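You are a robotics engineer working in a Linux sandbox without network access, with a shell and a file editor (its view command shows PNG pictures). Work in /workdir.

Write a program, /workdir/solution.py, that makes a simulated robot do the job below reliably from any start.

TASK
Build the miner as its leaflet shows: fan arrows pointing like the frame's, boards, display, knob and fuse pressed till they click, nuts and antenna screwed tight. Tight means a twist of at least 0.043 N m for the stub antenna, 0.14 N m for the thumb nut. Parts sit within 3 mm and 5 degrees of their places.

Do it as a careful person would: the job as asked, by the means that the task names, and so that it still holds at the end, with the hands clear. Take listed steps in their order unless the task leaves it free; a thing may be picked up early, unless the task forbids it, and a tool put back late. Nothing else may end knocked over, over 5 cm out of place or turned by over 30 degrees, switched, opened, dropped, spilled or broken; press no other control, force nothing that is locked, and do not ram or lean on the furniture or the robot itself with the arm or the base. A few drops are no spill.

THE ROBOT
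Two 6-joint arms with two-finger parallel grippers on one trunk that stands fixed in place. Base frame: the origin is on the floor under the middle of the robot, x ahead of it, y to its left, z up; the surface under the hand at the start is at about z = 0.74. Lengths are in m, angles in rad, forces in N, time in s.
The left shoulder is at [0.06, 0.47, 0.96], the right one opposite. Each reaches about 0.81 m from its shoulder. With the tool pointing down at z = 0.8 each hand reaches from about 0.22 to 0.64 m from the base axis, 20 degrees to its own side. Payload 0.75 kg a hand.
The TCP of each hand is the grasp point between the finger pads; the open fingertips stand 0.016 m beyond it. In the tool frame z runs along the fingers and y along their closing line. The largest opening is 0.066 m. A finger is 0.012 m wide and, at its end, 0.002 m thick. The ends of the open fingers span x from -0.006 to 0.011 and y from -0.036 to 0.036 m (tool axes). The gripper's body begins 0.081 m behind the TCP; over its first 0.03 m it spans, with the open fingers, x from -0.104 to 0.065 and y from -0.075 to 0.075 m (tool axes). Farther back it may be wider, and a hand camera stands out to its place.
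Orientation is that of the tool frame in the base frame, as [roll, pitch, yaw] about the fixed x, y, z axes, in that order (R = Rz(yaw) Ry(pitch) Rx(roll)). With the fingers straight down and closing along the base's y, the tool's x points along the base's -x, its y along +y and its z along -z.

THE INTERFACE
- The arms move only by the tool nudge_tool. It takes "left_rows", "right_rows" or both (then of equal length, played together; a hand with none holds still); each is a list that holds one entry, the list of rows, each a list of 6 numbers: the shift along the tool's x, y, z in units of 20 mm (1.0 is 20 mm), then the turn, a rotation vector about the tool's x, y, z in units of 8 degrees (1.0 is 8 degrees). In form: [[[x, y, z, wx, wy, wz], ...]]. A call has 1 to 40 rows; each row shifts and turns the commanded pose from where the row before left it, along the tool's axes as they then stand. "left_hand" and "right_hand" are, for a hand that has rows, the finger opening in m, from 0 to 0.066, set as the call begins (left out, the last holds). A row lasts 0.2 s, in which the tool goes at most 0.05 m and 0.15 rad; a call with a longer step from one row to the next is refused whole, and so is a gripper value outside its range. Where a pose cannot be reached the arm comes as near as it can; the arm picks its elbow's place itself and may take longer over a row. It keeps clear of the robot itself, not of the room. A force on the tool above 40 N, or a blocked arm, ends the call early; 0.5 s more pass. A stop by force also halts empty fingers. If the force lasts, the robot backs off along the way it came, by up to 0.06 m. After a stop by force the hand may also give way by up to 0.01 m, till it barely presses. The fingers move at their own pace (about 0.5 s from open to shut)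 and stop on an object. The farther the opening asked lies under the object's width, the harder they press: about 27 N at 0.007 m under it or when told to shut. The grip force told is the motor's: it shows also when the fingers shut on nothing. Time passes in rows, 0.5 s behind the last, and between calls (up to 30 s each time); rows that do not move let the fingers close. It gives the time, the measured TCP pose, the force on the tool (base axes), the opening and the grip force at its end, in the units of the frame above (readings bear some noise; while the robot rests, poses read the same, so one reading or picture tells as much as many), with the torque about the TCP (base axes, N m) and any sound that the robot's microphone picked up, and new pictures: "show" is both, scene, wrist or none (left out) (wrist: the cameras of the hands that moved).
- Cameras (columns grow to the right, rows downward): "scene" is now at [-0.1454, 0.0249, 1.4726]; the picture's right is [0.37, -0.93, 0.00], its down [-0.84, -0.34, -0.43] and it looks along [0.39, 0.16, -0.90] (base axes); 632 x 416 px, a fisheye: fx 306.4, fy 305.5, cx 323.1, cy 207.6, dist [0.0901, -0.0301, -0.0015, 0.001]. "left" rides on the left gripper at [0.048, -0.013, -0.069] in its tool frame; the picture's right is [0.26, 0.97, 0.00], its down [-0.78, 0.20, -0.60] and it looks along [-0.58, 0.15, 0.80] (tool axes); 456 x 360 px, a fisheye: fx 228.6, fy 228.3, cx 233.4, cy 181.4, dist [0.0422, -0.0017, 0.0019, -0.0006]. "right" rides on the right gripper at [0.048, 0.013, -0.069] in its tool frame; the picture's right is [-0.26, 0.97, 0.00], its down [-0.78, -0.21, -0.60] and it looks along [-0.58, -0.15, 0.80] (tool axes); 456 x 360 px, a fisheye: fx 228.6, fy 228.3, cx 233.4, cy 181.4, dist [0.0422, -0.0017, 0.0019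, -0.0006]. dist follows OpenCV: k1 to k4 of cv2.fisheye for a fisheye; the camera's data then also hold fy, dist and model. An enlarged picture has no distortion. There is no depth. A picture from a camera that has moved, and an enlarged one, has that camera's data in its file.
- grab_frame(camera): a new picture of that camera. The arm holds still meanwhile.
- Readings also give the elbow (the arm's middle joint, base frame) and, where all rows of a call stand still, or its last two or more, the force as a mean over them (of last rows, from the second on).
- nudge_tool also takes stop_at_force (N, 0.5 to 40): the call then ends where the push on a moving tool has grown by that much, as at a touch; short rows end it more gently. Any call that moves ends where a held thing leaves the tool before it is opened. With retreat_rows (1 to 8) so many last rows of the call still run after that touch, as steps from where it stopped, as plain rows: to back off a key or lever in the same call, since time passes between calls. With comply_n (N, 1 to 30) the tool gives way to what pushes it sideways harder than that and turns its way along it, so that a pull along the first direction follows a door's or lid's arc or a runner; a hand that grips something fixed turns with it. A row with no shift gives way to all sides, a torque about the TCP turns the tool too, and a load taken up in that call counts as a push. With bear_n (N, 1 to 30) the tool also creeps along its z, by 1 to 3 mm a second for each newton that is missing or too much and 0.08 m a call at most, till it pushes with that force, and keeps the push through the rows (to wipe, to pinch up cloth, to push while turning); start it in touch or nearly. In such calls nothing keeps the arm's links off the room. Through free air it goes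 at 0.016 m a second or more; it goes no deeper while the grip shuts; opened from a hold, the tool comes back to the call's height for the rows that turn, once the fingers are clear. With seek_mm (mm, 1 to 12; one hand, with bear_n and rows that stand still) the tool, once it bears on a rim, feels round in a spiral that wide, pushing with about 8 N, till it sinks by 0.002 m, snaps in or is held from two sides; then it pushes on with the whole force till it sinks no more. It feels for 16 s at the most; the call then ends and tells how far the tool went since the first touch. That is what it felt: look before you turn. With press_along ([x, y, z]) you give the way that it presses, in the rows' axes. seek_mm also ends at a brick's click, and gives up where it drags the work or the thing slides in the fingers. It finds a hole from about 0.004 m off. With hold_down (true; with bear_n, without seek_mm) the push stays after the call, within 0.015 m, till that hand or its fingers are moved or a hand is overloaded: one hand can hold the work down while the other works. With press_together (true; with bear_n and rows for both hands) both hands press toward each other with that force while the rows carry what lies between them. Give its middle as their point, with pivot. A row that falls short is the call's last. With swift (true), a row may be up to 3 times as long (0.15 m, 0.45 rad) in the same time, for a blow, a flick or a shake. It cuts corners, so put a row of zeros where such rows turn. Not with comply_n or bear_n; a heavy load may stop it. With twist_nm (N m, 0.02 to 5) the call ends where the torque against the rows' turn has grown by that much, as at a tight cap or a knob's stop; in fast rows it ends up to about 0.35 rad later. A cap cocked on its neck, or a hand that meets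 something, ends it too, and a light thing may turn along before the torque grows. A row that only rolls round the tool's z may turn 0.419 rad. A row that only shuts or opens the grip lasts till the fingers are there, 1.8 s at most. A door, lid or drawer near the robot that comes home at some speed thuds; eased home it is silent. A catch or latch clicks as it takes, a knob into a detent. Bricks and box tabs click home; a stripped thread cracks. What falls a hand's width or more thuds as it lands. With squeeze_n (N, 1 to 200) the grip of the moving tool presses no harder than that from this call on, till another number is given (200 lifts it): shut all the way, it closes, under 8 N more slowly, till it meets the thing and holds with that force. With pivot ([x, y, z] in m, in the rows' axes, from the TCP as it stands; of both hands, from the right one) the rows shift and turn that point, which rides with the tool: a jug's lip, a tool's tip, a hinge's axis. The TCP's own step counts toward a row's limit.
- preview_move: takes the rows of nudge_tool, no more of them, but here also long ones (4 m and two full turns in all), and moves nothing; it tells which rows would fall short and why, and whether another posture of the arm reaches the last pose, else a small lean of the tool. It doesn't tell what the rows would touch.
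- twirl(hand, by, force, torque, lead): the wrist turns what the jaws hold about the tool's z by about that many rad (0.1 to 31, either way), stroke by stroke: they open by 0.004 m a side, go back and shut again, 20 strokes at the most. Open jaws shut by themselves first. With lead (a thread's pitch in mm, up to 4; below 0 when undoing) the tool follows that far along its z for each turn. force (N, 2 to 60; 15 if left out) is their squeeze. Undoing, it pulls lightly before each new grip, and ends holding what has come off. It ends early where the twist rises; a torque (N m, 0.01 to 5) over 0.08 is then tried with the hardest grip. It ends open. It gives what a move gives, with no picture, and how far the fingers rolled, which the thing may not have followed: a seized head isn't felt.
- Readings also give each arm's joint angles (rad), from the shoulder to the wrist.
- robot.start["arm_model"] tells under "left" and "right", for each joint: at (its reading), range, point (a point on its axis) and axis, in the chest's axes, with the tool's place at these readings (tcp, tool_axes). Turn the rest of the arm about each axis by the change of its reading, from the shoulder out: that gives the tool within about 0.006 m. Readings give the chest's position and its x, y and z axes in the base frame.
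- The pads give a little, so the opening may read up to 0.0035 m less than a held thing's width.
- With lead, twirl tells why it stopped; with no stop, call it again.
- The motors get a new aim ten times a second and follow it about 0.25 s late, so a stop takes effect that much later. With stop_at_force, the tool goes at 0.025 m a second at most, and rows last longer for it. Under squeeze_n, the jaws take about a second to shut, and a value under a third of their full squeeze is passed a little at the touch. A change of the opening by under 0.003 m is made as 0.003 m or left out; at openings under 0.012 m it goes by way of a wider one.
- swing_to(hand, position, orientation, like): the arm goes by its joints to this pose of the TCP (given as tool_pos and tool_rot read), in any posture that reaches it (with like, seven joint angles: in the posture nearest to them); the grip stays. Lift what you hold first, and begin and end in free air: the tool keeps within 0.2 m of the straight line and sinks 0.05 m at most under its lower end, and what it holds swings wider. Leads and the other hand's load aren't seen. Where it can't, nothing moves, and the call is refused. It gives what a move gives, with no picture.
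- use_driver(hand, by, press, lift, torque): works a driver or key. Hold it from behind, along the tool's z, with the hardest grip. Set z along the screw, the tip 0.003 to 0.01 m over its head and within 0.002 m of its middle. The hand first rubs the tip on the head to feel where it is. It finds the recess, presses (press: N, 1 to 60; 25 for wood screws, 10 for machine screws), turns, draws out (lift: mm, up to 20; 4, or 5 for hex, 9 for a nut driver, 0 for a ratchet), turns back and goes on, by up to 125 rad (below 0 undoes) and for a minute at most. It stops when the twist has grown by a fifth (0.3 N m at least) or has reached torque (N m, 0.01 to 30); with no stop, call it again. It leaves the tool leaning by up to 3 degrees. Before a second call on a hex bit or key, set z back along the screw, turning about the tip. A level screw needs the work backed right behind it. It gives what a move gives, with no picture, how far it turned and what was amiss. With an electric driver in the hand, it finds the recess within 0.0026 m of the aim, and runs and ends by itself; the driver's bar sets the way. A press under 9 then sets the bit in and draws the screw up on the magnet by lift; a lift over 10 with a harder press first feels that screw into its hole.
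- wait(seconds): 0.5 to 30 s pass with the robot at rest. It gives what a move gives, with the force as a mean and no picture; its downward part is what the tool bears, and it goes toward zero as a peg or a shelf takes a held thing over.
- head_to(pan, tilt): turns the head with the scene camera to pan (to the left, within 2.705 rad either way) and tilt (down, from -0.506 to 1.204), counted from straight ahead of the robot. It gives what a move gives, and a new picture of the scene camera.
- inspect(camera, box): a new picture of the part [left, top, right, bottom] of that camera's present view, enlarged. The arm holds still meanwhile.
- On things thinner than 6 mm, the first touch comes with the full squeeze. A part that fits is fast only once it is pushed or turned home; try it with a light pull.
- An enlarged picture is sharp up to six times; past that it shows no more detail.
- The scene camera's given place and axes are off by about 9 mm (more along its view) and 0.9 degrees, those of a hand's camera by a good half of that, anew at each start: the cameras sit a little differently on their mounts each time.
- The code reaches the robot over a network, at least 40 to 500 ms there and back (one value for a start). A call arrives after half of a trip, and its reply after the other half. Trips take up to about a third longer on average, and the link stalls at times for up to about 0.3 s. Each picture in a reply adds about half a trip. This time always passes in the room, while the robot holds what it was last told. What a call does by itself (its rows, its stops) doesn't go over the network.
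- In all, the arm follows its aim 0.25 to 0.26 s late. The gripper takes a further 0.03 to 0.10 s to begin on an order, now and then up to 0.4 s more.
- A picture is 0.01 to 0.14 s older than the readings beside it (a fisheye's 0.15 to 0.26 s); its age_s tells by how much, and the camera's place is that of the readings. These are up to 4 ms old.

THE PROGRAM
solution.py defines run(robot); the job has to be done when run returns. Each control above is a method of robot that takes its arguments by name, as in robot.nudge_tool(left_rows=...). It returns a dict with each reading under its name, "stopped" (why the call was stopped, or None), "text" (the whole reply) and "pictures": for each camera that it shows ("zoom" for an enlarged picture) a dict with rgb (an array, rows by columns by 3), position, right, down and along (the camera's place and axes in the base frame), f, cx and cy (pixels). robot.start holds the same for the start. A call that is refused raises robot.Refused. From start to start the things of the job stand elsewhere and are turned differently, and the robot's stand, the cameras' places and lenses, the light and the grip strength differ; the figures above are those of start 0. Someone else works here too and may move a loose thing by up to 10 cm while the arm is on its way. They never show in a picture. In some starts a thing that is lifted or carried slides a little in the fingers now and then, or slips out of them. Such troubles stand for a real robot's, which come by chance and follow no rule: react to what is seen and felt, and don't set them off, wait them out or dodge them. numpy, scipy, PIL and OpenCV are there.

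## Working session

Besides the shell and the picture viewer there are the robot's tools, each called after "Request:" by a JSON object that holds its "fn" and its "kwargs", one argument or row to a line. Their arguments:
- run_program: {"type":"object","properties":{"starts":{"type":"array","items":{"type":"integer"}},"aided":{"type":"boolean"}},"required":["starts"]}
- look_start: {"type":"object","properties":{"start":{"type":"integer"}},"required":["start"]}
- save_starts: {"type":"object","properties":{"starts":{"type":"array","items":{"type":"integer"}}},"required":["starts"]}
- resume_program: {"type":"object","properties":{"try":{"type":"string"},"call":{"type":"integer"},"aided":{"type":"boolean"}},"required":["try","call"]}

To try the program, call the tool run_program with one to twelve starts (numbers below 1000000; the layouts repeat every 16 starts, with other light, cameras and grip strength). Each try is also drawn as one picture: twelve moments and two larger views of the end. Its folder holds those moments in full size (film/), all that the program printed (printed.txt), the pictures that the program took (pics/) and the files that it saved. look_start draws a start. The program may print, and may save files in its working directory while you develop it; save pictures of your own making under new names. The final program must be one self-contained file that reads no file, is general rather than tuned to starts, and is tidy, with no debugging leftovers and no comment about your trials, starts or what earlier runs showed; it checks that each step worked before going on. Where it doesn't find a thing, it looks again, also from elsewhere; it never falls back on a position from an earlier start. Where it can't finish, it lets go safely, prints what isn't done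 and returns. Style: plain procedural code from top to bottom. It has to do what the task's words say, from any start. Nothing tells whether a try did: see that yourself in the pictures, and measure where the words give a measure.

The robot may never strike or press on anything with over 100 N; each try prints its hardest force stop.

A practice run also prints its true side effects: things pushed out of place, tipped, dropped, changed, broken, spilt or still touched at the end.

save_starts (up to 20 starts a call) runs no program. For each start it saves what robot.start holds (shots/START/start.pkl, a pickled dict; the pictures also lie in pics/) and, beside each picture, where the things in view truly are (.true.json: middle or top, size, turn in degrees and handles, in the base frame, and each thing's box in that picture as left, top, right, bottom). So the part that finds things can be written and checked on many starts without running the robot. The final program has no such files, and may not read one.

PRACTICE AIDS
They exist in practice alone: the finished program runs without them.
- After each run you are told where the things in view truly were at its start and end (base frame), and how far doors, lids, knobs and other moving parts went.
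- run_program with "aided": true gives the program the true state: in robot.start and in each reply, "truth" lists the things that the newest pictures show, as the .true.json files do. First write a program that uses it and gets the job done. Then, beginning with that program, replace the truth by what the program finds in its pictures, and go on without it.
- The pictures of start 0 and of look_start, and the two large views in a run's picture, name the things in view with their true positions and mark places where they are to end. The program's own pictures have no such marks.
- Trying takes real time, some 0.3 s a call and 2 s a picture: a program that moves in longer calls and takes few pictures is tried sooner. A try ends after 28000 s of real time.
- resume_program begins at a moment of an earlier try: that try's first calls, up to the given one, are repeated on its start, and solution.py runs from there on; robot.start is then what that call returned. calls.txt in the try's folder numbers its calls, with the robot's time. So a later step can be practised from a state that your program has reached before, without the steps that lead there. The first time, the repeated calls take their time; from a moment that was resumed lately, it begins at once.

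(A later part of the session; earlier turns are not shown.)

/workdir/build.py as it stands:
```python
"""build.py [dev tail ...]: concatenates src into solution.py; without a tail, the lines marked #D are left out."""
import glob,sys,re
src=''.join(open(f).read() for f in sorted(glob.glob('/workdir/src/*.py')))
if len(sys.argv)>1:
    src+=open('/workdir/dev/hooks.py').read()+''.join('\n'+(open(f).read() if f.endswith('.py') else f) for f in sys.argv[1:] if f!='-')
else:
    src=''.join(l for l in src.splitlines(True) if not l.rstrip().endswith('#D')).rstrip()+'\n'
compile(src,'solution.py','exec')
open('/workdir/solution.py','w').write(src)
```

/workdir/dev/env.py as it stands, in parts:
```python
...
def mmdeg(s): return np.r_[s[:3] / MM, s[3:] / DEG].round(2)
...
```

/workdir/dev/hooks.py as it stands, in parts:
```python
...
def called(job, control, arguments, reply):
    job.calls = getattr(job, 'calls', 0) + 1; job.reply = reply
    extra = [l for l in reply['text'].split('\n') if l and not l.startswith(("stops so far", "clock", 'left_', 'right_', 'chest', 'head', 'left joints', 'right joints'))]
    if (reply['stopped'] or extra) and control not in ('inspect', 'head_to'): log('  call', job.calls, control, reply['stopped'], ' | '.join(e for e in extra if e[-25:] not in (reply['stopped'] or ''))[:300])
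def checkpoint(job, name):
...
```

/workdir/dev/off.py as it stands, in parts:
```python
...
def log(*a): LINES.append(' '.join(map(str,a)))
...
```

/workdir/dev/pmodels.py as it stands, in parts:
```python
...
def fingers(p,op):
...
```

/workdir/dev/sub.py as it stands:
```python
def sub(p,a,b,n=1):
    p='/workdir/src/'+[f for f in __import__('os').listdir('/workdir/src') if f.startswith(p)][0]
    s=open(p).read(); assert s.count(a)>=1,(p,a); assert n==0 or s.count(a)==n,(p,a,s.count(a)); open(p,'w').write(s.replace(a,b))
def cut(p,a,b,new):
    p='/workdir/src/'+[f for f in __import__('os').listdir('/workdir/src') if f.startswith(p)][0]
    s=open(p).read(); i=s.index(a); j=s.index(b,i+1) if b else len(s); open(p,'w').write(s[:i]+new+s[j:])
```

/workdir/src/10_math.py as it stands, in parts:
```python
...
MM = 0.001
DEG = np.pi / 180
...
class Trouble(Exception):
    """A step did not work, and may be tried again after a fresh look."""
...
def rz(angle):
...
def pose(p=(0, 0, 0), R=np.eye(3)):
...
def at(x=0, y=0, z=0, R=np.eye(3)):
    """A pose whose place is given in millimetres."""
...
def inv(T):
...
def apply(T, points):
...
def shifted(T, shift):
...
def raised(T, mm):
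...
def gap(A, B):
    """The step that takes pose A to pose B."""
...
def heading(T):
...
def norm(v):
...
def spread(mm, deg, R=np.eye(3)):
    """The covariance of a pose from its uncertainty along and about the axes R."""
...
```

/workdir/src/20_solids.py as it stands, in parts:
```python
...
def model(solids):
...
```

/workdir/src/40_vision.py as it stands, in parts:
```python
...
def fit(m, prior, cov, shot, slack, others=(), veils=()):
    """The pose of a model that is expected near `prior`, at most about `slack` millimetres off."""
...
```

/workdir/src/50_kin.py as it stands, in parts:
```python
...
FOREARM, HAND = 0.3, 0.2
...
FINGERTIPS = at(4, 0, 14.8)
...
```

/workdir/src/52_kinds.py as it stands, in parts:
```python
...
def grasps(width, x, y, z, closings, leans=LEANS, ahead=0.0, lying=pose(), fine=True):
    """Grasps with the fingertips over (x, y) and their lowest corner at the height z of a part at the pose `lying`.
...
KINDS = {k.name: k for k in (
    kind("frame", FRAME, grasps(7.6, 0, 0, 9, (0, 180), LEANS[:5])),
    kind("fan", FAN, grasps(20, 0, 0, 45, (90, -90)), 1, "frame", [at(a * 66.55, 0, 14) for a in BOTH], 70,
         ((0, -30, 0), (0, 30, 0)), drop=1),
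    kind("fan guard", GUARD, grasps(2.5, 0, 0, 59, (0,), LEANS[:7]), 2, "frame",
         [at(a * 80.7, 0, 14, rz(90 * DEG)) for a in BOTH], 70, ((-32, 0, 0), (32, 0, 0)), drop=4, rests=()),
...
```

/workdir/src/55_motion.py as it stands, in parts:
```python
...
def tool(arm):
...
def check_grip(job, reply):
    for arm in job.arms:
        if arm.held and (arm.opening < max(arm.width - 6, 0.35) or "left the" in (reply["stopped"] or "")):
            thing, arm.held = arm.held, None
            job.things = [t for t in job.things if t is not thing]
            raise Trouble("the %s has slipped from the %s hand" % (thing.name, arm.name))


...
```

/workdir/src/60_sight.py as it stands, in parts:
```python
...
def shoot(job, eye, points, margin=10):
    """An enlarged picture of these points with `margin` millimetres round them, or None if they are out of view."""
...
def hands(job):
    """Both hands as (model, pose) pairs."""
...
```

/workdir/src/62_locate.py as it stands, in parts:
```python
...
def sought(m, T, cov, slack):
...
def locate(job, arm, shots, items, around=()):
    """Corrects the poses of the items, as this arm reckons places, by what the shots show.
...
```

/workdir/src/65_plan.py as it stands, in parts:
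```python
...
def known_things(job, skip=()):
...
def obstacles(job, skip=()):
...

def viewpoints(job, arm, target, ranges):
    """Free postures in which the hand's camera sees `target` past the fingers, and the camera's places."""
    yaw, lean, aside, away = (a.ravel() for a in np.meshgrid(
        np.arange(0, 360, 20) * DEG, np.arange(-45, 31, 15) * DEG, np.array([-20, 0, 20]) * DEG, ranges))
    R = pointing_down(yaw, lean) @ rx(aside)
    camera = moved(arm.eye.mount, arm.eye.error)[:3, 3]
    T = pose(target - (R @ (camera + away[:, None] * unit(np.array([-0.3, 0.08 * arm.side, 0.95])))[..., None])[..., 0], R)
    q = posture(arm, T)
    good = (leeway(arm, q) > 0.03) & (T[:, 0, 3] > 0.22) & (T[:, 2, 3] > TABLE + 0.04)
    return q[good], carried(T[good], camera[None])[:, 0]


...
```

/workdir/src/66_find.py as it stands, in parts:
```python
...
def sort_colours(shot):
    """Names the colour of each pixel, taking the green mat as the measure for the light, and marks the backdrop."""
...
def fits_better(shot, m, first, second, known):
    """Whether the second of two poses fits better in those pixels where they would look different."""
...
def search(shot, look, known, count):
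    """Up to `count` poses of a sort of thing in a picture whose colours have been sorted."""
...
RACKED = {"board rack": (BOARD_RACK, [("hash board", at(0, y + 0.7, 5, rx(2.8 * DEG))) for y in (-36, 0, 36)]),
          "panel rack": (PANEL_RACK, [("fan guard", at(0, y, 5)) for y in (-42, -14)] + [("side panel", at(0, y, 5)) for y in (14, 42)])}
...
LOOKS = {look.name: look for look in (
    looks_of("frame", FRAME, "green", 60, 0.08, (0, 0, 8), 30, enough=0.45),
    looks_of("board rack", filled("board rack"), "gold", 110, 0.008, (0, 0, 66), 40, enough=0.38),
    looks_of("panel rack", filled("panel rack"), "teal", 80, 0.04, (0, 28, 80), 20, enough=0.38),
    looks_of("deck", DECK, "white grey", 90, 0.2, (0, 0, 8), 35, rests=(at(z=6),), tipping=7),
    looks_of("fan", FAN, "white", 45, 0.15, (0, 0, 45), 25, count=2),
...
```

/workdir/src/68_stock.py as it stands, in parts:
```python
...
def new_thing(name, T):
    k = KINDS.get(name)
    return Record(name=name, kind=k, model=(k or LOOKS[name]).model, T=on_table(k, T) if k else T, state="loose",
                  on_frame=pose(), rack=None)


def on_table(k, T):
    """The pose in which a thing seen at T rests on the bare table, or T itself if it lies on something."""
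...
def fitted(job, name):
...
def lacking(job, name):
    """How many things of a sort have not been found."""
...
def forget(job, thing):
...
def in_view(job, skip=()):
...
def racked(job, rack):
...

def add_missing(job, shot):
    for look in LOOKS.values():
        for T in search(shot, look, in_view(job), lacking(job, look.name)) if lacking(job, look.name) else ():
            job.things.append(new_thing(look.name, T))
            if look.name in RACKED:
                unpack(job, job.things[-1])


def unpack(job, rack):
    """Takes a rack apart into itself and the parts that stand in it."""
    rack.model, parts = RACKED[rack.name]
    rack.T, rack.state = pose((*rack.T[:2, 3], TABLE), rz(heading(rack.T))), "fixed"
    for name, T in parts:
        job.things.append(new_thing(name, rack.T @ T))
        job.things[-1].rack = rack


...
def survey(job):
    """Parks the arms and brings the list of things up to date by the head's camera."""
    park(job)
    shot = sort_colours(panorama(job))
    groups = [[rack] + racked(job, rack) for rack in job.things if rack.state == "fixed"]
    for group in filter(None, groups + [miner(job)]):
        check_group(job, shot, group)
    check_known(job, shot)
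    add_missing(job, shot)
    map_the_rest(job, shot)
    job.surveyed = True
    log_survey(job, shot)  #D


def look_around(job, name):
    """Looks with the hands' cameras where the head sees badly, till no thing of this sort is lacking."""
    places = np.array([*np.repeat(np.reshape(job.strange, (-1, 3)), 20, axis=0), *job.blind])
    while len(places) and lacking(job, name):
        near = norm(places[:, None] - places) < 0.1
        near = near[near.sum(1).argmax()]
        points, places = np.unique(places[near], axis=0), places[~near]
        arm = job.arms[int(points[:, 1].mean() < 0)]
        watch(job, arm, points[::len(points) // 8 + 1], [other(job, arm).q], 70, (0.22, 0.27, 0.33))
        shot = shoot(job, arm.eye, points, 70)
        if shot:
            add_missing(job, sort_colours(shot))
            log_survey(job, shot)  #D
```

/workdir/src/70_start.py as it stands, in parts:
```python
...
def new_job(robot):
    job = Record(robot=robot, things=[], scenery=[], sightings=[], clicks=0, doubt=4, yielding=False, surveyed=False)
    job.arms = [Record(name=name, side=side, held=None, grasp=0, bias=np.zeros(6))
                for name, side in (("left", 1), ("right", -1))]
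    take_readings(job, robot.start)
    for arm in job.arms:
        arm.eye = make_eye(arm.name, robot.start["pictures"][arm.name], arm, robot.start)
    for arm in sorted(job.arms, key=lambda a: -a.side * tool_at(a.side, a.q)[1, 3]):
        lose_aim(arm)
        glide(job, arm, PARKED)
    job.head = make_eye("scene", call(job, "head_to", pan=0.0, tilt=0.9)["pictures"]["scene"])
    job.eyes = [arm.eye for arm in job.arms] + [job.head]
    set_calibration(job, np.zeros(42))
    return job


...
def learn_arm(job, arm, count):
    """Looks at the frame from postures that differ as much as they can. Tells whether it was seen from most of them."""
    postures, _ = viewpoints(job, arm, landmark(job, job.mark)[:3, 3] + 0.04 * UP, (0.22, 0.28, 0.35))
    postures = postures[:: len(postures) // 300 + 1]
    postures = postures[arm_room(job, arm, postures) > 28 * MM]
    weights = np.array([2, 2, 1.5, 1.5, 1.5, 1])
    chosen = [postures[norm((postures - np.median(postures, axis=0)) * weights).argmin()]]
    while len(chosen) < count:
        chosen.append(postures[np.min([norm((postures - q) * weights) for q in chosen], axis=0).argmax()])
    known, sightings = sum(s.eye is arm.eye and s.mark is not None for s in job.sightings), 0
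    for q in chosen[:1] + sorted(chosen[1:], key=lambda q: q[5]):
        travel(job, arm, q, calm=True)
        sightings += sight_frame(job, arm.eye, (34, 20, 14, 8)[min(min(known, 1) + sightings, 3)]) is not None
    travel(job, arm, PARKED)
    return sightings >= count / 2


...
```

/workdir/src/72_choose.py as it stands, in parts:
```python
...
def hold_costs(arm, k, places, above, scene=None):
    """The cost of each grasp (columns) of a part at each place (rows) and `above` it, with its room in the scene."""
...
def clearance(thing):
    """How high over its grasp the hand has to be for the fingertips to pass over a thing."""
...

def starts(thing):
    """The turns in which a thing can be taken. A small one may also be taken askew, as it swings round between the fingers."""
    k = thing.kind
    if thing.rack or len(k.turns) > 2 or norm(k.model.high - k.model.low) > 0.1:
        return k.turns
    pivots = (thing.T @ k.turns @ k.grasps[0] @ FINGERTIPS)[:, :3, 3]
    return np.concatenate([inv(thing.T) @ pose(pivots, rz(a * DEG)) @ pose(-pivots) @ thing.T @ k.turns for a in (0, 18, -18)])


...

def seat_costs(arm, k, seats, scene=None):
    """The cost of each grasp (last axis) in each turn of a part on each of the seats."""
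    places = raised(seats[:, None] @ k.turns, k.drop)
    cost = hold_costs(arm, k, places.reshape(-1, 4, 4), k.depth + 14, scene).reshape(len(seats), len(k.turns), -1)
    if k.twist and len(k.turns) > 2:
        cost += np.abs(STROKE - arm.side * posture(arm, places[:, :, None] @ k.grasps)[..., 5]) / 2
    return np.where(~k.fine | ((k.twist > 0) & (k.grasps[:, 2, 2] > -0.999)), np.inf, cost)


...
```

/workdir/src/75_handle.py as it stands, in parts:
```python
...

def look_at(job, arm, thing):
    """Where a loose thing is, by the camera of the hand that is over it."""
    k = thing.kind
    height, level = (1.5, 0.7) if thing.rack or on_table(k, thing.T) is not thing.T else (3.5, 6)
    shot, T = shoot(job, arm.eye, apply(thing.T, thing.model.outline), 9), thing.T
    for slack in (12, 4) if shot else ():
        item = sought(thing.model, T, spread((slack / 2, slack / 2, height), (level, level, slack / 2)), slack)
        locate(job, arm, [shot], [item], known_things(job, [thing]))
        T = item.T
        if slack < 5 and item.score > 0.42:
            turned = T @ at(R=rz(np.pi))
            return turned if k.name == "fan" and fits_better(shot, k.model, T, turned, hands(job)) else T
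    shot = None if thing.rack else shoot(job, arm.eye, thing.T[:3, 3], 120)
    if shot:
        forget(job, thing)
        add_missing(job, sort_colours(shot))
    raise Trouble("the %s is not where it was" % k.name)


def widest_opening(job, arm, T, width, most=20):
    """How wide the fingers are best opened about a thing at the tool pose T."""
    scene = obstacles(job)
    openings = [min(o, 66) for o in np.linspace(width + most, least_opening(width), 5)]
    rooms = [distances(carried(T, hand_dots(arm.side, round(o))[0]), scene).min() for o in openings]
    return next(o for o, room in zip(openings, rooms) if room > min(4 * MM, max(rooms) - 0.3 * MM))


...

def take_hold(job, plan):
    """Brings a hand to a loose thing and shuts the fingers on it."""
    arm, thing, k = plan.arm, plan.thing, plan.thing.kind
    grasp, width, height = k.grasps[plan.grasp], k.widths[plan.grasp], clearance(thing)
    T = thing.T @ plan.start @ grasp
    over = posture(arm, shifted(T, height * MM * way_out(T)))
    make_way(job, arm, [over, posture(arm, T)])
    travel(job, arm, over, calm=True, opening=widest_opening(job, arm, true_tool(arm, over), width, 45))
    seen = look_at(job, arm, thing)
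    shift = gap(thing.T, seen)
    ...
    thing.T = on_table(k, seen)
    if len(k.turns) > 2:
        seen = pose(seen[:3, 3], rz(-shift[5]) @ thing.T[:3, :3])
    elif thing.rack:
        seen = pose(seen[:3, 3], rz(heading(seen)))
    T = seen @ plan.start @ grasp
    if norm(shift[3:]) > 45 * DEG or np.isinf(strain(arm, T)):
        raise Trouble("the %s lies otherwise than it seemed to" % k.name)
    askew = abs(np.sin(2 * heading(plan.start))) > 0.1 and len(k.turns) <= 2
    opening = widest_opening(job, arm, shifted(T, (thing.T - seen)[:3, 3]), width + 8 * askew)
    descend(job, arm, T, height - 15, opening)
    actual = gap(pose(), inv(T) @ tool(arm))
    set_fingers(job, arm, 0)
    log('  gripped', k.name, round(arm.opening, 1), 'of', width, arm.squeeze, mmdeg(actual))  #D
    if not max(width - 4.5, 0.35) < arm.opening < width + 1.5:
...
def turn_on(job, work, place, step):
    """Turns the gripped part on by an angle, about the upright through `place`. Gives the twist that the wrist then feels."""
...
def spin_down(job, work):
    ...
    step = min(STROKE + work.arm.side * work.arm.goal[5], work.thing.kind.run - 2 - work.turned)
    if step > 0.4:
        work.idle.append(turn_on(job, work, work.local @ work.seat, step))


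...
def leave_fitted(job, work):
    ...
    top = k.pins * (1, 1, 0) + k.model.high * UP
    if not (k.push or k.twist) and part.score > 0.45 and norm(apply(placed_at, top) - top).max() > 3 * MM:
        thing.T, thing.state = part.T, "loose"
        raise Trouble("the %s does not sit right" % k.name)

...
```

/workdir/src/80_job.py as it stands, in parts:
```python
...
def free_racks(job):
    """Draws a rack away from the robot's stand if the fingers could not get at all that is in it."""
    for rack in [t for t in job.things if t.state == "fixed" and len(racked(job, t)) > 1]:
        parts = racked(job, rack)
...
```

```bash
cd /workdir; cat src/10_math.py | sed -n 1,30p; cat src/62_locate.py; sed -n 1,206p src/40_vision.py
```

```text
from functools import lru_cache
from itertools import permutations
from types import SimpleNamespace as Record

import cv2
import numpy as np
from scipy.linalg import block_diag
from scipy.spatial.transform import Rotation

MM = 0.001
DEG = np.pi / 180
TABLE = 0.74
UP = np.array([0.0, 0.0, 1.0])


class Trouble(Exception):
    """A step did not work, and may be tried again after a fresh look."""


class Stuck(Exception):
    """The job cannot go on."""


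# ---------------------------------------------------------------- poses

def turn(axis, angle):
    R = np.zeros(np.shape(angle) + (3, 3))
    i, j = (axis + 1) % 3, (axis + 2) % 3
    R[..., axis, axis] = 1
    R[..., i, i] = R[..., j, j] = np.cos(angle)
# ---------------------------------------------------------------- measuring from several sides

def sought(m, T, cov, slack):
    return Record(model=m, prior=T, T=T, cov=cov, slack=slack, score=0.0)


def camera_doubt(arm, shot, point):
    """How far a camera may disagree with the arm about things near a point."""
    if shot.eye is not arm.eye:
        return spread(1.5, 0.4)
    A = lever(point - shot.T[:3, 3])
    return A @ spread(0.3, 0.15) @ A.T


def evidence(item, shot, cov, others, veils):
    """What one shot says about the step from an item's expected pose: (weight matrix, weighted step, the fit)."""
    found = fit(item.model, item.T, cov, shot, item.slack, others, veils)
    ray = found.T[:3, 3] - shot.T[:3, 3]
    coarseness = MM / norm(item.model.high - item.model.low)
    depth = np.r_[0.2 * coarseness * ray, 0, 0, 0]
    soften = np.linalg.inv(np.eye(6) + found.info @ (spread(0.12, 0.6 * coarseness / DEG) + np.outer(depth, depth)))
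    belief = np.clip((found.score - 0.2) / 0.3, 0.01, 1) ** 2 * min(found.count * coarseness / 1.5, 1)
    return belief * soften @ found.info, belief * soften @ (found.info + np.linalg.inv(cov)) @ gap(item.T, found.T), found


def locate(job, arm, shots, items, around=()):
    """Corrects the poses of the items, as this arm reckons places, by what the shots show.

    Each camera may be a little off, but by the same for all that it shows; a shot that contradicts the rest fades out."""
    n, point, terms = len(items), items[0].T[:3, 3], []
    doubts = [camera_doubt(arm, shot, point) for shot in shots]
    firm = block_diag(*[np.linalg.inv(cov) for cov in [item.cov for item in items] + doubts])
    for k, shot in enumerate(shots):
        for j, item in enumerate(items):
            H, A = np.zeros((6, len(firm))), lever(item.T[:3, 3] - point)
            H[:, 6 * j:6 * j + 6], H[:, 6 * (n + k):6 * (n + k) + 6] = np.eye(6), A
            others = [(o.model, o.T) for o in items if o is not item] + list(around)
            cov = item.cov + A @ doubts[k] @ A.T
            info, pull, found = evidence(item, shot, cov, others, hands(job))
            surprise = gap(item.prior, found.T) @ np.linalg.solve(np.eye(6) + info @ cov, info) @ gap(item.prior, found.T)
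            terms.append(Record(H=H, info=info, pull=pull, step=gap(item.T, found.T), weight=1 / (1 + surprise / 6),
                                found=found, item=item))
    back = np.concatenate([gap(item.T, item.prior) for item in items] + [np.zeros(6 * len(shots))])
    for softness in (100, 30, 15, 12, 12, 12):
        x = np.linalg.solve(firm + sum(t.weight * t.H.T @ t.info @ t.H for t in terms),
                            firm @ back + sum(t.weight * t.H.T @ t.pull for t in terms))
        for t in terms:
            t.weight = 1 / (1 + (t.H @ x - t.step) @ t.info @ (t.H @ x - t.step) / softness)
    for j, item in enumerate(items):
        item.step = x[6 * j:6 * j + 6]
        item.T = moved(item.T, item.step)
        item.score = max([t.found.score for t in terms if t.item is item and t.found.count >= 40 and t.weight > 0.3] + [0.0])
    log_locate(job, shots, items, terms, around)  #D



# ---------------------------------------------------------------- fitting models to pictures

CHANNELS = np.array([[0.5, 0.6, 0.4], [2.0, -2.0, 0.0], [0.8, 0.8, -1.6]], np.float32)


def tones(rgb):
    """Brightness and two colour differences, on a scale that also resolves dark things."""
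    return np.sqrt(np.asarray(rgb, np.float32) / 255 + 0.004) @ CHANNELS.T


def camera_pose(picture):
    u, _, v = np.linalg.svd(np.array([picture["right"], picture["down"], picture["along"]]).T)
    return pose(picture["position"], u @ v)


def make_shot(picture, T):
    """An enlarged picture with the pose T of its camera."""
    return Record(rgb=picture["rgb"], tones=tones(cv2.GaussianBlur(picture["rgb"].astype(np.float32), (0, 0), 0.7)),
                  f=picture["f"], centre=np.array([picture["cx"], picture["cy"]]), T=T,
                  size=np.array(picture["rgb"].shape[1::-1]), smaller={})


def reduced(shot, k):
    if k == 1:
        return shot
    w, h = shot.size // k
    small = cv2.resize(shot.tones[:h * k, :w * k], (int(w), int(h)), interpolation=cv2.INTER_AREA)
    return Record(tones=cv2.GaussianBlur(small, (0, 0), 0.6), f=shot.f / k, centre=(shot.centre + 0.5) / k - 0.5,
                  T=shot.T, size=np.array([w, h]))


def pixels(shot, points):
    c = apply(inv(shot.T), points)
    return shot.centre + shot.f * c[..., :2] / np.maximum(c[..., 2:], 0.005)


def rays(shot, uv):
    """Directions through pixels, scaled to one unit of depth."""
    uv = np.atleast_2d(uv)
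    return np.c_[(uv - shot.centre) / shot.f, np.ones(len(uv))] @ shot.T[:3, :3].T


def on_level(shot, uv, z):
    d = rays(shot, uv)
    return shot.T[:3, 3] + d * ((z - shot.T[2, 3]) / np.minimum(d[:, 2], -1e-3))[:, None]


def cast(scene, shot, uv):
    """Depth, expected colour and owner of what the (model, pose) pairs of a scene show at these pixels."""
    depth, owner = np.full(len(uv), np.inf), np.full(len(uv), -1)
    colour = np.tile(np.array(MAT, float), (len(uv), 1))
    world, panes = rays(shot, uv), []
    u, v = uv.T.copy()
    for k, (m, T) in enumerate(scene):
        corners = pixels(shot, apply(T, m.corners))
        low, high = np.minimum.reduceat(corners, m.first), np.maximum.reduceat(corners, m.first)
        near = np.flatnonzero((uv >= low.min(0)).all(1) & (uv <= high.max(0)).all(1))
        if not len(near):
            continue
        inside = ((u[near] >= low[:, :1]) & (u[near] <= high[:, :1]) & (v[near] >= low[:, 1:]) & (v[near] <= high[:, 1:]))
        eye, local = apply(inv(T), shot.T[:3, 3]), world[near] @ T[:3, :3]
        for j in np.flatnonzero(inside.any(1)):
            s, i = m.solids[j], near[inside[j]]
            slope = s.normals @ local[inside[j]].T
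            t = (s.offsets - s.normals @ eye)[:, None] / np.where(np.abs(slope) < 1e-9, 1e-9, slope)
            entry = np.where(slope < 0, t, -np.inf)
            t_in = entry.max(0)
            hit = (t_in < np.where(slope >= 0, t, np.inf).min(0)) & (t_in > 0) & (t_in < depth[i])
            if s.clear:
                panes.append((i[hit], t_in[hit], s.colour))
            elif hit.any():
                upward = s.normals[entry[:, hit].argmax(0)] @ T[2, :3]
                i = i[hit]
                depth[i], owner[i] = t_in[hit], k
                colour[i] = s.colour * (0.5 + 0.5 * np.maximum(upward, 0) ** 3)[:, None]
    for i, t, tint in panes:
        i = i[t < depth[i]]
        colour[i] = 0.8 * colour[i] + 0.2 * tint
    return depth, colour, owner


def edge_samples(m, T, shot, others=(), count=700, veils=()):
    """Points on the edges that the picture should show, with their normals and expected change of tone."""
    eye = apply(inv(T), shot.T[:3, 3]) - m.starts
    front_a, front_b = (m.face_a * eye).sum(1) > 0, (m.face_b * eye).sum(1) > 0
    grazing = m.painted.any(1) & (np.abs((m.painted * unit(eye)).sum(1)) < 0.3)
    edges = np.flatnonzero(((front_a != front_b) | (front_a & m.sharp)) & ~grazing)
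    a, b = pixels(shot, apply(T, m.starts[edges])), pixels(shot, apply(T, m.ends[edges]))
    length = np.minimum(norm(b - a), 3 * shot.size[0])
    length *= (np.maximum(a, b) > 0).all(1) & (np.minimum(a, b) < shot.size).all(1)
    marks = np.arange(0.5, length.sum(), max(2.0, length.sum() / (3 * count)))
    j = np.searchsorted(np.cumsum(length), marks)
    t = 1 - (np.cumsum(length)[j] - marks) / length[j]
    points = m.starts[edges[j]] + t[:, None] * (m.ends - m.starts)[edges[j]]
    uv, normal = pixels(shot, apply(T, points)), unit((b - a)[j])[:, ::-1] * (1, -1)
    z = apply(inv(shot.T) @ T, points)[:, 2]
    keep = np.flatnonzero((uv > 3).all(1) & (uv < shot.size - 4).all(1) & (z > 0.02))
    uv, normal, z = uv[keep], normal[keep], z[keep]
    depth, colour, owner = cast([(m, T), *others, *veils], shot, np.vstack([uv, uv - 1.2 * normal, uv + 1.2 * normal]))
    before, after = tones(colour).reshape(3, -1, 3)[1:]
    change = after - before
    seen = (depth[:len(uv)] > z - 0.25 * MM - z / shot.f) & (norm(change) > 0.03)
    owner = owner.reshape(3, -1)
    seen &= (owner <= len(others)).all(0)
    seen = np.flatnonzero(seen)
    seen = seen[np.unique(np.linspace(0, len(seen) - 1, min(count, len(seen))).astype(int))]
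    trust, normal = np.minimum(norm(change[seen]) / 0.2, 1.0), normal[seen]
    rarity = (((normal @ normal.T) ** 16) @ trust / (trust.sum() + 1e-9) + 0.02) ** -0.6
    return Record(points=points[keep[seen]], uv=uv[seen], normal=normal, change=unit(change[seen]),
                  trust=trust * rarity * trust.sum() / (trust @ rarity + 1e-9), edge=edges[j[keep[seen]]], t=t[keep[seen]])


def edge_candidates(e, shot, reach):
    """Where the picture has an edge across each sample: (sample, offset in pixels, strength)."""
    steps = np.arange(-reach - 2, reach + 3)
    profile = 0
    for aside in (-1.2, 0, 1.2):
        p = (e.uv + aside * e.normal[:, ::-1] * (1, -1))[:, None] + steps[:, None] * e.normal[:, None]
        profile = profile + cv2.remap(shot.tones, p.astype(np.float32), None, cv2.INTER_LINEAR,
                                      borderMode=cv2.BORDER_REPLICATE) / 3
    slope = (profile[:, 2:] - profile[:, :-2]) / 2
    along = (slope * e.change[:, None]).sum(2)
    size = np.sqrt((slope ** 2 * (1, 0.5, 0.5)).sum(2))
    left, mid, right = size[:, :-2], size[:, 1:-1], size[:, 2:]
    i, s = np.nonzero((mid > left) & (mid >= right) & (mid > 0.006))
    offset = s - reach + 0.5 * (left - right)[i, s] / (left - 2 * mid + right)[i, s]
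    agree = along[i, s + 1] / norm(slope[i, s + 1])
    return i, offset, mid[i, s] ** 2 / (mid[i, s] ** 2 + 0.018 ** 2) * np.clip(0.45 + 0.65 * agree, 0.08, 1)


def edge_slopes(e, T, shot):
    """How far each sample moves along its normal, in pixels, for a step of the pose."""
    world = apply(T, e.points)
    c = apply(inv(shot.T), world)
    g = np.c_[e.normal, -(e.normal * c[:, :2]).sum(1) / c[:, 2]] * (shot.f / c[:, 2:]) @ shot.T[:3, :3].T
    return np.c_[g, np.cross(world - T[:3, 3], g)]


def snap(m, T, shot, prior, cov, reach, others=(), veils=(), count=600):
    """One round of pulling the model's edges onto the picture's within `reach` pixels."""
    e = edge_samples(m, T, shot, others, count, veils)
    total, trust = len(e.uv), e.trust
    if total < 12:
        return Record(T=T, score=0.0, info=np.zeros((6, 6)), count=total)
    J, (i, offset, strength) = edge_slopes(e, T, shot), edge_candidates(e, shot, reach)
    firm, drift, step = np.linalg.inv(cov), gap(prior, T), np.zeros(6)
    share = trust * min(1.0, 150 / total)
    for width in np.r_[np.geomspace(reach / 2.2, 0.7, 9), 0.7, 0.7]:
        match = strength * np.exp(-0.5 * ((offset - (J @ step)[i]) / width) ** 2)
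        weight = match * strength / (np.bincount(i, match * strength, total)[i] + 0.15)
        info = J.T @ (J * (share * np.bincount(i, weight, total))[:, None]) / (2 * width) ** 2
        pull = J.T @ (share * np.bincount(i, weight * offset, total)) / (2 * width) ** 2
        step = np.linalg.solve(info + firm, pull - firm @ drift)
    best = np.zeros(total)
    np.maximum.at(best, i, strength * np.exp(-0.5 * (offset - (J @ step)[i]) ** 2))
    return Record(T=moved(T, step), score=best @ trust / trust.sum(), info=info, count=total)


def slide(m, T, shot, reach, others=(), veils=(), keep=1):
    """The best poses found by shifting the model's outline across the picture by up to `reach` pixels."""
    e = edge_samples(m, T, shot, others, 260, veils)
    if len(e.uv) < 12:
        return []
    if not hasattr(shot, "slopes"):
        shot.slopes = np.concatenate([cv2.Sobel(shot.tones, cv2.CV_32F, a, 1 - a) / 8 for a in (1, 0)], axis=2)
    padded = cv2.copyMakeBorder(shot.slopes, reach, reach, reach, reach, cv2.BORDER_CONSTANT)
    windows = np.lib.stride_tricks.sliding_window_view(padded, (2 * reach + 1,) * 2, (0, 1))
    u, v = np.round(e.uv).astype(int).T
    wanted = (e.normal[:, :, None] * e.change[:, None]).reshape(-1, 6).astype(np.float32)
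    along = np.maximum(np.einsum("ncij,nc->nij", windows[v, u], wanted), 0)
    score = np.tensordot(e.trust, along / (along + 0.03), 1) / e.trust.sum()
    peaks = np.argwhere(score >= cv2.dilate(score, np.ones((5, 5))))
    peaks = peaks[np.argsort(-score[tuple(peaks.T)])[:keep]]
    depth = apply(inv(shot.T) @ T, e.points)[:, 2].mean()
    return [(score[i, j], shifted(T, shot.T[:3, :2] @ (j - reach, i - reach) * depth / shot.f)) for i, j in peaks]


def grain(shot, point):
    """The size of a pixel at a point, in millimetres."""
    return max(apply(inv(shot.T), point)[2], 0.04) / shot.f / MM


def coarse(shot, point, mm):
    """The picture, reduced till a pixel at the point is about `mm` wide."""
    k = int(np.clip(round(mm / grain(shot, point)), 1, 10))
    if k not in shot.smaller:
        shot.smaller[k] = reduced(shot, k)
    return shot.smaller[k]


def fit(m, prior, cov, shot, slack, others=(), veils=()):
    """The pose of a model that is expected near `prior`, at most about `slack` millimetres off."""
    middle, size = apply(prior, m.middle), norm(m.high - m.low) / MM
    found, pixel = Record(T=prior), min(slack / 5, size / 50)
    if slack > 5 * max(pixel, grain(shot, middle)) or slack > 3:
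        small = coarse(shot, middle, min(slack / 12, size / 40))
        pixel = grain(small, middle)
        starts = [T for _, T in slide(m, prior, small, int(slack / pixel) + 2, others, veils, 2)] or [prior]
        found = max((snap(m, T, small, prior, cov, 6, others, veils, 300) for T in starts), key=lambda f: f.score)
    finest = max(grain(shot, middle), 0.16)
    for pixel in np.geomspace(max(pixel, finest), finest, int(np.log2(max(pixel / finest, 1)) + 1.5)):
        found = snap(m, found.T, coarse(shot, middle, pixel), prior, cov, 5, others, veils, 400)
    return snap(m, found.T, coarse(shot, middle, finest), prior, cov, 3, others, veils)
```

```bash
cd /workdir; cat > /tmp/e.py <<'EOF'
exec(open('dev/sub.py').read())
# retries vary
sub('10','from functools import','from collections import Counter\nfrom functools import')
sub('70','held=None, grasp=0, bias','held=None, grasp=0, failed=Counter(), bias')
sub('70','scenery=[], sightings','scenery=[], lost=[], sightings')
cut('72','def starts','def seat_costs','''SKEWS = np.array([0, 18, -18, 36, -36]) * DEG


def starts(thing):
    """The turns in which a thing can be taken. A small one may also be taken askew, as it swings round between the fingers."""
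    k = thing.kind
    if thing.rack or len(k.turns) > 2 or norm(k.model.high - k.model.low) > 0.1:
        return k.turns
    pivots = (thing.T @ k.turns @ k.grasps[0] @ FINGERTIPS)[:, :3, 3]
    return np.concatenate([inv(thing.T) @ pose(pivots, rz(a)) @ pose(-pivots) @ thing.T @ k.turns for a in SKEWS])


def pick_costs(job, arm, thing, scene=None):
    """The cost of each grasp (columns) of a thing in each of its starts (rows). Grasps that have failed cost more."""
    k = thing.kind
    if thing.state == "held":
        return np.where((np.arange(len(k.grasps)) == arm.grasp) & (arm.held is thing), 0, np.inf)[None]
    scene = obstacles(job, [thing]) if scene is None else scene
    costs = hold_costs(arm, k, thing.T @ starts(thing), clearance(thing), scene)
    skews = np.abs(SKEWS[np.arange(len(costs)) // len(k.turns), None])
    costs += np.where((skews > 0) & (k.widths > 12), np.inf, skews / (5 * DEG))
    return costs + [3 * arm.failed[k.name, g] for g in range(len(k.grasps))]


''')
cut('75','def look_at','def widest_opening','''def look_at(job, arm, thing):
    """Where a loose thing is, by the camera of the hand that is over it."""
    k = thing.kind
    height, level = (1.5, 0.7) if thing.rack or on_table(k, thing.T) is not thing.T else (3.5, 6)
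    shot, T = shoot(job, arm.eye, apply(thing.T, thing.model.outline), 9), thing.T
    for slack in (12, 4) if shot else ():
        item = sought(thing.model, T, spread((slack / 2, slack / 2, height), (level, level, slack / 2)), slack)
        locate(job, arm, [shot], [item], known_things(job, [thing]))
        T = item.T
        if slack < 5 and item.score > 0.33 + 0.1 * min(norm(item.step[:3]) / MM, 1):
            turned = T @ at(R=rz(np.pi))
            return turned if k.name == "fan" and fits_better(shot, k.model, T, turned, hands(job)) else T
    forget(job, thing)
    shot = shoot(job, arm.eye, thing.T[:3, 3], 120)
    if shot:
        add_missing(job, sort_colours(shot))
    raise Trouble("the %s is not where it was" % k.name)


''')
sub('75','''    askew = abs(np.sin(2 * heading(plan.start))) > 0.1 and len(k.turns) <= 2
    opening = widest_opening(job, arm, shifted(T, (thing.T - seen)[:3, 3]), width + 8 * askew)
''','''    skew = abs(np.sin(heading(plan.start))) * (len(k.turns) <= 2)
    opening = widest_opening(job, arm, shifted(T, (thing.T - seen)[:3, 3]), width + 24 * skew)
''')
sub('75','''    take_hold(job, plan)
    arm.held, thing.state''','''    arm.failed[thing.name, plan.grasp] += 1
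    take_hold(job, plan)
    arm.failed[thing.name, plan.grasp] -= 1
    arm.held, thing.state''')
sub('75','''    if step > 0.4:
        work.idle.append(turn_on(job, work, work.local @ work.seat, step))
''','''    pieces = int(step / 2) + 1
    work.idle += [turn_on(job, work, work.local @ work.seat, step / pieces) for _ in range(pieces)]
''')
sub('75','''and part.score > 0.45 and norm(apply(placed_at, top) - top).max() > 3 * MM:
        thing.T, thing.state = part.T, "loose"
''','''and part.score > 0.45 and norm(apply(placed_at, top) - top).max() > (3 + thing.refits) * MM:
        thing.T, thing.state, thing.refits = part.T, "loose", thing.refits + 1
''')
sub('68','on_frame=pose(), rack=None)','on_frame=pose(), rack=None, refits=0)')
sub('55','''            job.things = [t for t in job.things if t is not thing]
''','''            job.things = [t for t in job.things if t is not thing]
            job.lost.append(thing.name)
''')
cut('68','def add_missing','def unpack','''def racks(job):
    return [t for t in job.things if t.state == "fixed"]


def niches(job, k):
    """The empty places in the racks and in the miner that a part of this sort can drop into, each with its rack."""
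    places = [(rack.T @ T, rack) for rack in racks(job) for name, T in RACKED[rack.name][1] if name == k.name]
    places += [(raised(base.T @ seat, 3 * bool(k.push or k.twist)), None) for base in fitted(job, k.base) for seat in k.seats]
    return [(T, rack) for T, rack in places if all(norm((t.T - T)[:3, 3]) > 8 * MM for t in job.things if t.kind is k)]


def check_niches(job, shot, k):
    for T, rack in niches(job, k):
        found = fit(k.model, T, spread(2, 1.5), shot, 5, in_view(job))
        log('   niche', k.name, mmdeg(gap(T, found.T)), round(found.score, 2), found.count)  #D
        if lacking(job, k.name) and found.score > 0.45 and found.count > 60 and norm((found.T - T)[:3, 3]) < 6 * MM:
            job.things.append(new_thing(k.name, T))
            job.things[-1].rack = rack


def add_missing(job, shot):
    for look in LOOKS.values():
        for T in search(shot, look, in_view(job), lacking(job, look.name)) if lacking(job, look.name) else ():
            job.things.append(new_thing(look.name, T))
            if look.name in RACKED:
                unpack(job, job.things[-1])
    for k in KINDS.values():
        if k.base and lacking(job, k.name) and (k.name in job.lost or not k.rests):
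            check_niches(job, shot, k)


''')
sub('68','for rack in job.things if rack.state == "fixed"]','for rack in racks(job)]')
sub('80','for rack in [t for t in job.things if t.state == "fixed" and len(racked(job, t)) > 1]:','for rack in [t for t in racks(job) if len(racked(job, t)) > 1]:')
sub('68','''    places = np.array([*np.repeat(np.reshape(job.strange, (-1, 3)), 20, axis=0), *job.blind])
''','''    likely = job.strange + [apply(T, KINDS[name].model.middle) for T, _ in (niches(job, KINDS[name]) if name in KINDS else ())]
    places = np.array([*np.repeat(np.reshape(likely, (-1, 3)), 20, axis=0), *job.blind])
''')
sub('60','def viewpoints(job, arm','def viewpoints(arm') if False else None
sub('65','def viewpoints(job, arm','def viewpoints(arm'); sub('65','viewpoints(job, arm','viewpoints(arm'); sub('70','viewpoints(job, arm','viewpoints(arm')
EOF
python3 /tmp/e.py; python3 build.py "run = guarded(run)"; python3 -c "import solution"; cat dev/env.py dev/off.py dev/det.py; rm -f log.txt
```

```text
import sys,glob,pickle,time,numpy as np,cv2
exec(''.join(l for f in sorted(glob.glob('/workdir/src/*.py')) for l in open(f) if not l.rstrip().endswith('#D')))
np.set_printoptions(precision=2, suppress=True, linewidth=200)
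def mmdeg(s): return np.r_[s[:3] / MM, s[3:] / DEG].round(2)
def load(p): return pickle.load(open(glob.glob('/workdir/runs/'+p)[0],'rb'))
def old_panorama(L, F=1500.):
    d=glob.glob(f'/workdir/runs/00[67]_start{L}')[0]; ps=[pickle.load(open(d+f'/t{i}.pkl','rb'))['pictures']['zoom'] for i in range(8)]
    lo=np.min([(-p['cx']*F/p['f'],-p['cy']*F/p['f']) for p in ps],0); hi=np.max([((631-p['cx'])*F/p['f'],(631-p['cy'])*F/p['f']) for p in ps],0)
    size=(hi-lo).astype(int); out=np.zeros((size[1],size[0],3),np.uint8)
    for p in ps:
        s=F/p['f']; M=np.array([[s,0,-p['cx']*s-lo[0]],[0,s,-p['cy']*s-lo[1]]])
        cv2.warpAffine(p['rgb'],M,tuple(map(int,size)),out,cv2.INTER_LINEAR,cv2.BORDER_TRANSPARENT)
    return make_shot(dict(rgb=out,f=F,cx=-lo[0],cy=-lo[1]),camera_pose(ps[0])),ps
"""offline job from a saved panorama"""
import sys,os
os.makedirs('/tmp/off',exist_ok=True); os.chdir('/tmp/off')
exec(open('/workdir/dev/env.py').read().replace("if not l.rstrip().endswith('#D')",""))
exec(open('/workdir/dev/hooks.py').read())
LINES=[]
def log(*a): LINES.append(' '.join(map(str,a)))
def offline(S):
    job=Record(**load(f'06[23]_start{S}/cp_*pan.pkl')); d=load(f'06[23]_start{S}/s001_pan.pkl'); s=sort_colours(make_shot(d['picture'],d['T']))
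    add_missing(job,s); map_the_rest(job,s); NPIC[0]=S-1; log_survey(job,s); return job,s
exec(open('/workdir/dev/off.py').read())
TR=pickle.load(open('/workdir/dev/truth.pkl','rb'))
NAMES={'miner frame':'frame','case fan':'fan','copper bus bar':'bus bar','top deck':'deck','thumb nut':'thumb nut','control board':'control board','display module':'display'}
for L in map(int,sys.argv[1:]):
    t=time.time(); LINES.clear(); job,s=offline(L); bad=[]; t=time.time()-t
    for tt in TR[L%16]:
        n=NAMES.get(tt['name']); c=[x.T for x in loose(job,n)]
        if c:
            T=min(c,key=lambda T:norm(T[:2,3]-tt['centre'][:2])); d=norm(T[:2,3]-tt['centre'][:2])/MM; y=wrap(heading(T)-tt['yaw']*DEG)/DEG
            if d>40 or (abs(y)>10 and n not in('thumb nut','bus bar')): bad.append((n,round(d),round(y)))
    open(f'/tmp/det{L}.txt','w').write('\n'.join(LINES)+'\n'); line=LINES[-1]
    pickle.dump(vars(job),open(f'/tmp/off/job{L}.pkl','wb')); before=[(x,x.T) for x in job.things]; t2=time.time(); check_known(job,s)
    print(L,round(t),round(time.time()-t2),line[16:],'bad',bad,'changed',[x.name for x,T in before if x.T is not T or not any(x is y for y in job.things)])
```

```bash
cd /workdir; python3 - <<'EOF'
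s=open('dev/hooks.py').read()
s=s.replace("""    if (reply['stopped'] or extra) and""","""    if 'left the' in (reply['stopped'] or ''): log('  HAND at', [(a.name, tool(a)[:3, 3].round(3), round(a.opening, 1), a.held and a.held.name, a.held and a.held.T[:3, 3].round(3)) for a in job.arms if a.name in reply['stopped']])
    if (reply['stopped'] or extra) and""")
open('dev/hooks.py','w').write(s)
EOF
python3 build.py "run = guarded(run)"
```

```text
(no output)
```

Request:
{"fn": "run_program", "kwargs": {
  "starts": [57,59,60,61,62,63,64,65,66,67,69,71]
}}

```text
start 57: the simulator could not run this start; take another

start 59: the program ran to its end; ended at 4089 s after 2517 calls; force stops 0; side effects: mn fuse is still touched; mn deck is still touched; picture: runs/068_start59/film.png
truly, at the start (base frame, m): miner frame middle [0.415, -0.05, 0.786], turned -90.0 degrees; case fan middle [0.381, 0.318, 0.77], turned 86.0 degrees; case fan middle [0.668, 0.258, 0.77], turned 77.0 degrees; fan guard middle [0.453, 0.163, 0.78], turned -114.0 degrees; fan guard middle [0.478, 0.152, 0.78], turned -114.0 degrees; copper bus bar middle [0.41, -0.292, 0.744], turned 93.0 degrees; copper bus bar middle [0.276, -0.155, 0.744], turned 26.0 degrees; side panel middle [0.504, 0.14, 0.784], turned -114.0 degrees; side panel middle [0.529, 0.129, 0.784], turned -114.0 degrees; top deck middle [0.525, -0.048, 0.754], turned -90.0 degrees; hash board middle [0.233, 0.142, 0.78], turned -77.0 degrees; hash board middle [0.268, 0.15, 0.78], turned -77.0 degrees; hash board middle [0.303, 0.158, 0.78], turned -77.0 degrees; thumb nut middle [0.553, -0.165, 0.746], turned -52.0 degrees; thumb nut middle [0.296, -0.077, 0.746], turned 12.0 degrees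; control board middle [0.516, -0.34, 0.758], turned -144.0 degrees
truly, at the end (base frame, m): miner frame middle [0.294, -0.028, 0.786], turned -21.0 degrees; case fan middle [0.231, -0.005, 0.784], turned -21.0 degrees; case fan middle [0.356, -0.052, 0.784], turned -21.0 degrees; fan guard middle [0.218, 0.001, 0.789], turned 69.0 degrees; fan guard middle [0.369, -0.057, 0.789], turned -111.0 degrees; copper bus bar middle [0.321, -0.038, 0.819], turned -21.0 degrees; copper bus bar middle [0.266, -0.018, 0.819], turned 159.0 degrees; side panel middle [0.308, 0.009, 0.785], turned -21.0 degrees; side panel middle [0.28, -0.065, 0.785], turned -21.0 degrees; top deck middle [0.294, -0.028, 0.838], turned -21.0 degrees; hash board middle [0.3, -0.011, 0.786], turned -21.0 degrees; hash board middle [0.285, -0.052, 0.786], turned -21.0 degrees; hash board middle [0.292, -0.031, 0.786], turned -21.0 degrees; thumb nut middle [0.373, -0.017, 0.833], turned -134.0 degrees; thumb nut middle [0.215, -0.038, 0.833], turned 3.0 degrees; control board middle [0.282, -0.041, 0.842], turned -21.0 degrees
<run_path>.Stuck: the fuse does not go in

start 60: the program did not end by itself; ended at 196 s after 68 calls; force stops 0; side effects: none; picture: runs/068_start60/film.png
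truly, at the start (base frame, m): miner frame middle [0.533, 0.154, 0.786], turned 178.0 degrees; case fan middle [0.367, 0.487, 0.77], turned 79.0 degrees; case fan middle [0.473, 0.401, 0.77], turned -98.0 degrees; fan guard middle [0.487, 0.285, 0.78], turned -90.0 degrees; fan guard middle [0.515, 0.285, 0.78], turned -90.0 degrees; copper bus bar middle [0.55, 0.016, 0.744], turned -123.0 degrees; copper bus bar middle [0.452, -0.25, 0.744], turned 61.0 degrees; side panel middle [0.543, 0.285, 0.784], turned -90.0 degrees; side panel middle [0.571, 0.285, 0.784], turned -90.0 degrees; top deck middle [0.477, -0.047, 0.758], turned -151.0 degrees; hash board middle [0.265, 0.138, 0.78], turned -102.0 degrees; hash board middle [0.3, 0.131, 0.78], turned -102.0 degrees; hash board middle [0.335, 0.123, 0.78], turned -102.0 degrees; thumb nut middle [0.421, 0.087, 0.746], turned -90.0 degrees; thumb nut middle [0.449, -0.351, 0.746], turned -104.0 degrees; control board middle [0.561, -0.173, 0.751], turned -175.0 degrees
truly, at the end (base frame, m): miner frame middle [0.533, 0.154, 0.786], turned 178.0 degrees; case fan middle [0.367, 0.487, 0.77], turned 79.0 degrees; case fan middle [0.473, 0.401, 0.77], turned -98.0 degrees; fan guard middle [0.487, 0.285, 0.78], turned -90.0 degrees; fan guard middle [0.515, 0.285, 0.78], turned -90.0 degrees; copper bus bar middle [0.55, 0.016, 0.744], turned -123.0 degrees; copper bus bar middle [0.452, -0.25, 0.744], turned 61.0 degrees; side panel middle [0.543, 0.285, 0.784], turned -90.0 degrees; side panel middle [0.571, 0.285, 0.784], turned -90.0 degrees; top deck middle [0.477, -0.047, 0.758], turned -151.0 degrees; hash board middle [0.265, 0.138, 0.78], turned -102.0 degrees; hash board middle [0.3, 0.131, 0.78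], turned -102.0 degrees; hash board middle [0.335, 0.123, 0.78], turned -102.0 degrees; thumb nut middle [0.421, 0.087, 0.746], turned -90.0 degrees; thumb nut middle [0.449, -0.351, 0.746], turned -104.0 degrees; control board middle [0.561, -0.173, 0.751], turned -175.0 degrees

start 61: the program ran to its end; ended at 2651 s after 1093 calls; force stops 0; side effects: none; picture: runs/068_start61/film.png
truly, at the start (base frame, m): miner frame middle [0.434, -0.042, 0.786], turned 58.0 degrees; case fan middle [0.401, 0.441, 0.77], turned 115.0 degrees; case fan middle [0.502, 0.396, 0.77], turned -36.0 degrees; fan guard middle [0.454, 0.252, 0.78], turned -111.0 degrees; fan guard middle [0.48, 0.242, 0.78], turned -111.0 degrees; copper bus bar middle [0.352, -0.236, 0.744], turned 157.0 degrees; copper bus bar middle [0.453, -0.298, 0.744], turned 16.0 degrees; side panel middle [0.506, 0.232, 0.784], turned -111.0 degrees; side panel middle [0.532, 0.222, 0.784], turned -111.0 degrees; top deck middle [0.472, -0.53, 0.754], turned -6.0 degrees; hash board middle [0.278, 0.167, 0.78], turned -117.0 degrees; hash board middle [0.31, 0.151, 0.78], turned -117.0 degrees; hash board middle [0.342, 0.135, 0.78], turned -117.0 degrees; thumb nut middle [0.607, 0.029, 0.746], turned 90.0 degrees; thumb nut middle [0.511, -0.395, 0.746], turned -81.0 degrees; control board middle [0.271, -0.283, 0.751], turned 159.0 degrees
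truly, at the end (base frame, m): miner frame middle [0.299, 0.002, 0.786], turned 180.0 degrees; case fan middle [0.366, 0.001, 0.784], turned 180.0 degrees; fan guard middle [0.218, 0.002, 0.789], turned 90.0 degrees; fan guard middle [0.379, 0.001, 0.789], turned 90.0 degrees; copper bus bar middle [0.269, 0.002, 0.819], turned -1.0 degrees; copper bus bar middle [0.328, 0.002, 0.819], turned 180.0 degrees; side panel middle [0.299, 0.042, 0.785], turned 180.0 degrees; side panel middle [0.298, -0.038, 0.785], turned 0.0 degrees; top deck middle [0.299, 0.002, 0.838], turned 179.0 degrees; hash board middle [0.299, 0.006, 0.786], turned 180.0 degrees; hash board middle [0.299, -0.016, 0.786], turned 180.0 degrees; hash board middle [0.299, 0.028, 0.786], turned 180.0 degrees; thumb nut middle [0.369, 0.039, 0.833], turned -30.0 degrees; thumb nut middle [0.229, -0.036, 0.833], turned -132.0 degrees; control board middle [0.305, 0.017, 0.842], turned 179.0 degrees; display module middle [0.314, 0.017, 0.842], turned 180.0 degrees

start 62: the simulator could not run this start; take another

start 63: the program ran to its end; ended at 2634 s after 1166 calls; force stops 0; side effects: none; picture: runs/068_start63/film.png
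truly, at the start (base frame, m): miner frame middle [0.332, -0.088, 0.786], turned -114.0 degrees; case fan middle [0.513, 0.281, 0.77], turned -132.0 degrees; case fan middle [0.301, 0.298, 0.77], turned -121.0 degrees; fan guard middle [0.45, 0.119, 0.78], turned -71.0 degrees; fan guard middle [0.476, 0.128, 0.78], turned -71.0 degrees; copper bus bar middle [0.447, -0.451, 0.744], turned 161.0 degrees; side panel middle [0.502, 0.137, 0.784], turned -71.0 degrees; side panel middle [0.529, 0.146, 0.784], turned -71.0 degrees; top deck middle [0.489, -0.261, 0.766], turned -88.0 degrees; hash board middle [0.288, 0.133, 0.78], turned -66.0 degrees; hash board middle [0.321, 0.148, 0.78], turned -66.0 degrees; hash board middle [0.354, 0.162, 0.78], turned -66.0 degrees; thumb nut middle [0.476, -0.119, 0.746], turned 174.0 degrees; thumb nut middle [0.413, -0.56, 0.746], turned 54.0 degrees; control board middle [0.473, -0.563, 0.748], turned 81.0 degrees; display module middle [0.283, -0.286, 0.744], turned -149.0 degrees
truly, at the end (base frame, m): miner frame middle [0.446, -0.179, 0.786], turned -35.0 degrees; case fan middle [0.391, -0.141, 0.784], turned -35.0 degrees; case fan middle [0.5, -0.217, 0.784], turned -35.0 degrees; fan guard middle [0.379, -0.133, 0.789], turned 55.0 degrees; fan guard middle [0.512, -0.225, 0.789], turned -125.0 degrees; copper bus bar middle [0.422, -0.162, 0.819], turned -35.0 degrees; side panel middle [0.469, -0.146, 0.785], turned -35.0 degrees; side panel middle [0.423, -0.211, 0.785], turned -35.0 degrees; top deck middle [0.446, -0.179, 0.838], turned -35.0 degrees; hash board middle [0.444, -0.182, 0.786], turned -35.0 degrees; hash board middle [0.456, -0.164, 0.786], turned -35.0 degrees; hash board middle [0.431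, -0.2, 0.786], turned -35.0 degrees; thumb nut middle [0.525, -0.188, 0.833], turned 119.0 degrees; thumb nut middle [0.367, -0.17, 0.833], turned -16.0 degrees; control board middle [0.432, -0.189, 0.842], turned -35.0 degrees; display module middle [0.424, -0.183, 0.843], turned -35.0 degrees

start 64: the simulator could not run this start; take another

start 65: the simulator could not run this start; take another

start 66: the simulator could not run this start; take another

start 67: the simulator could not run this start; take another

start 69: the simulator could not run this start; take another

start 71: the simulator could not run this start; take another
```

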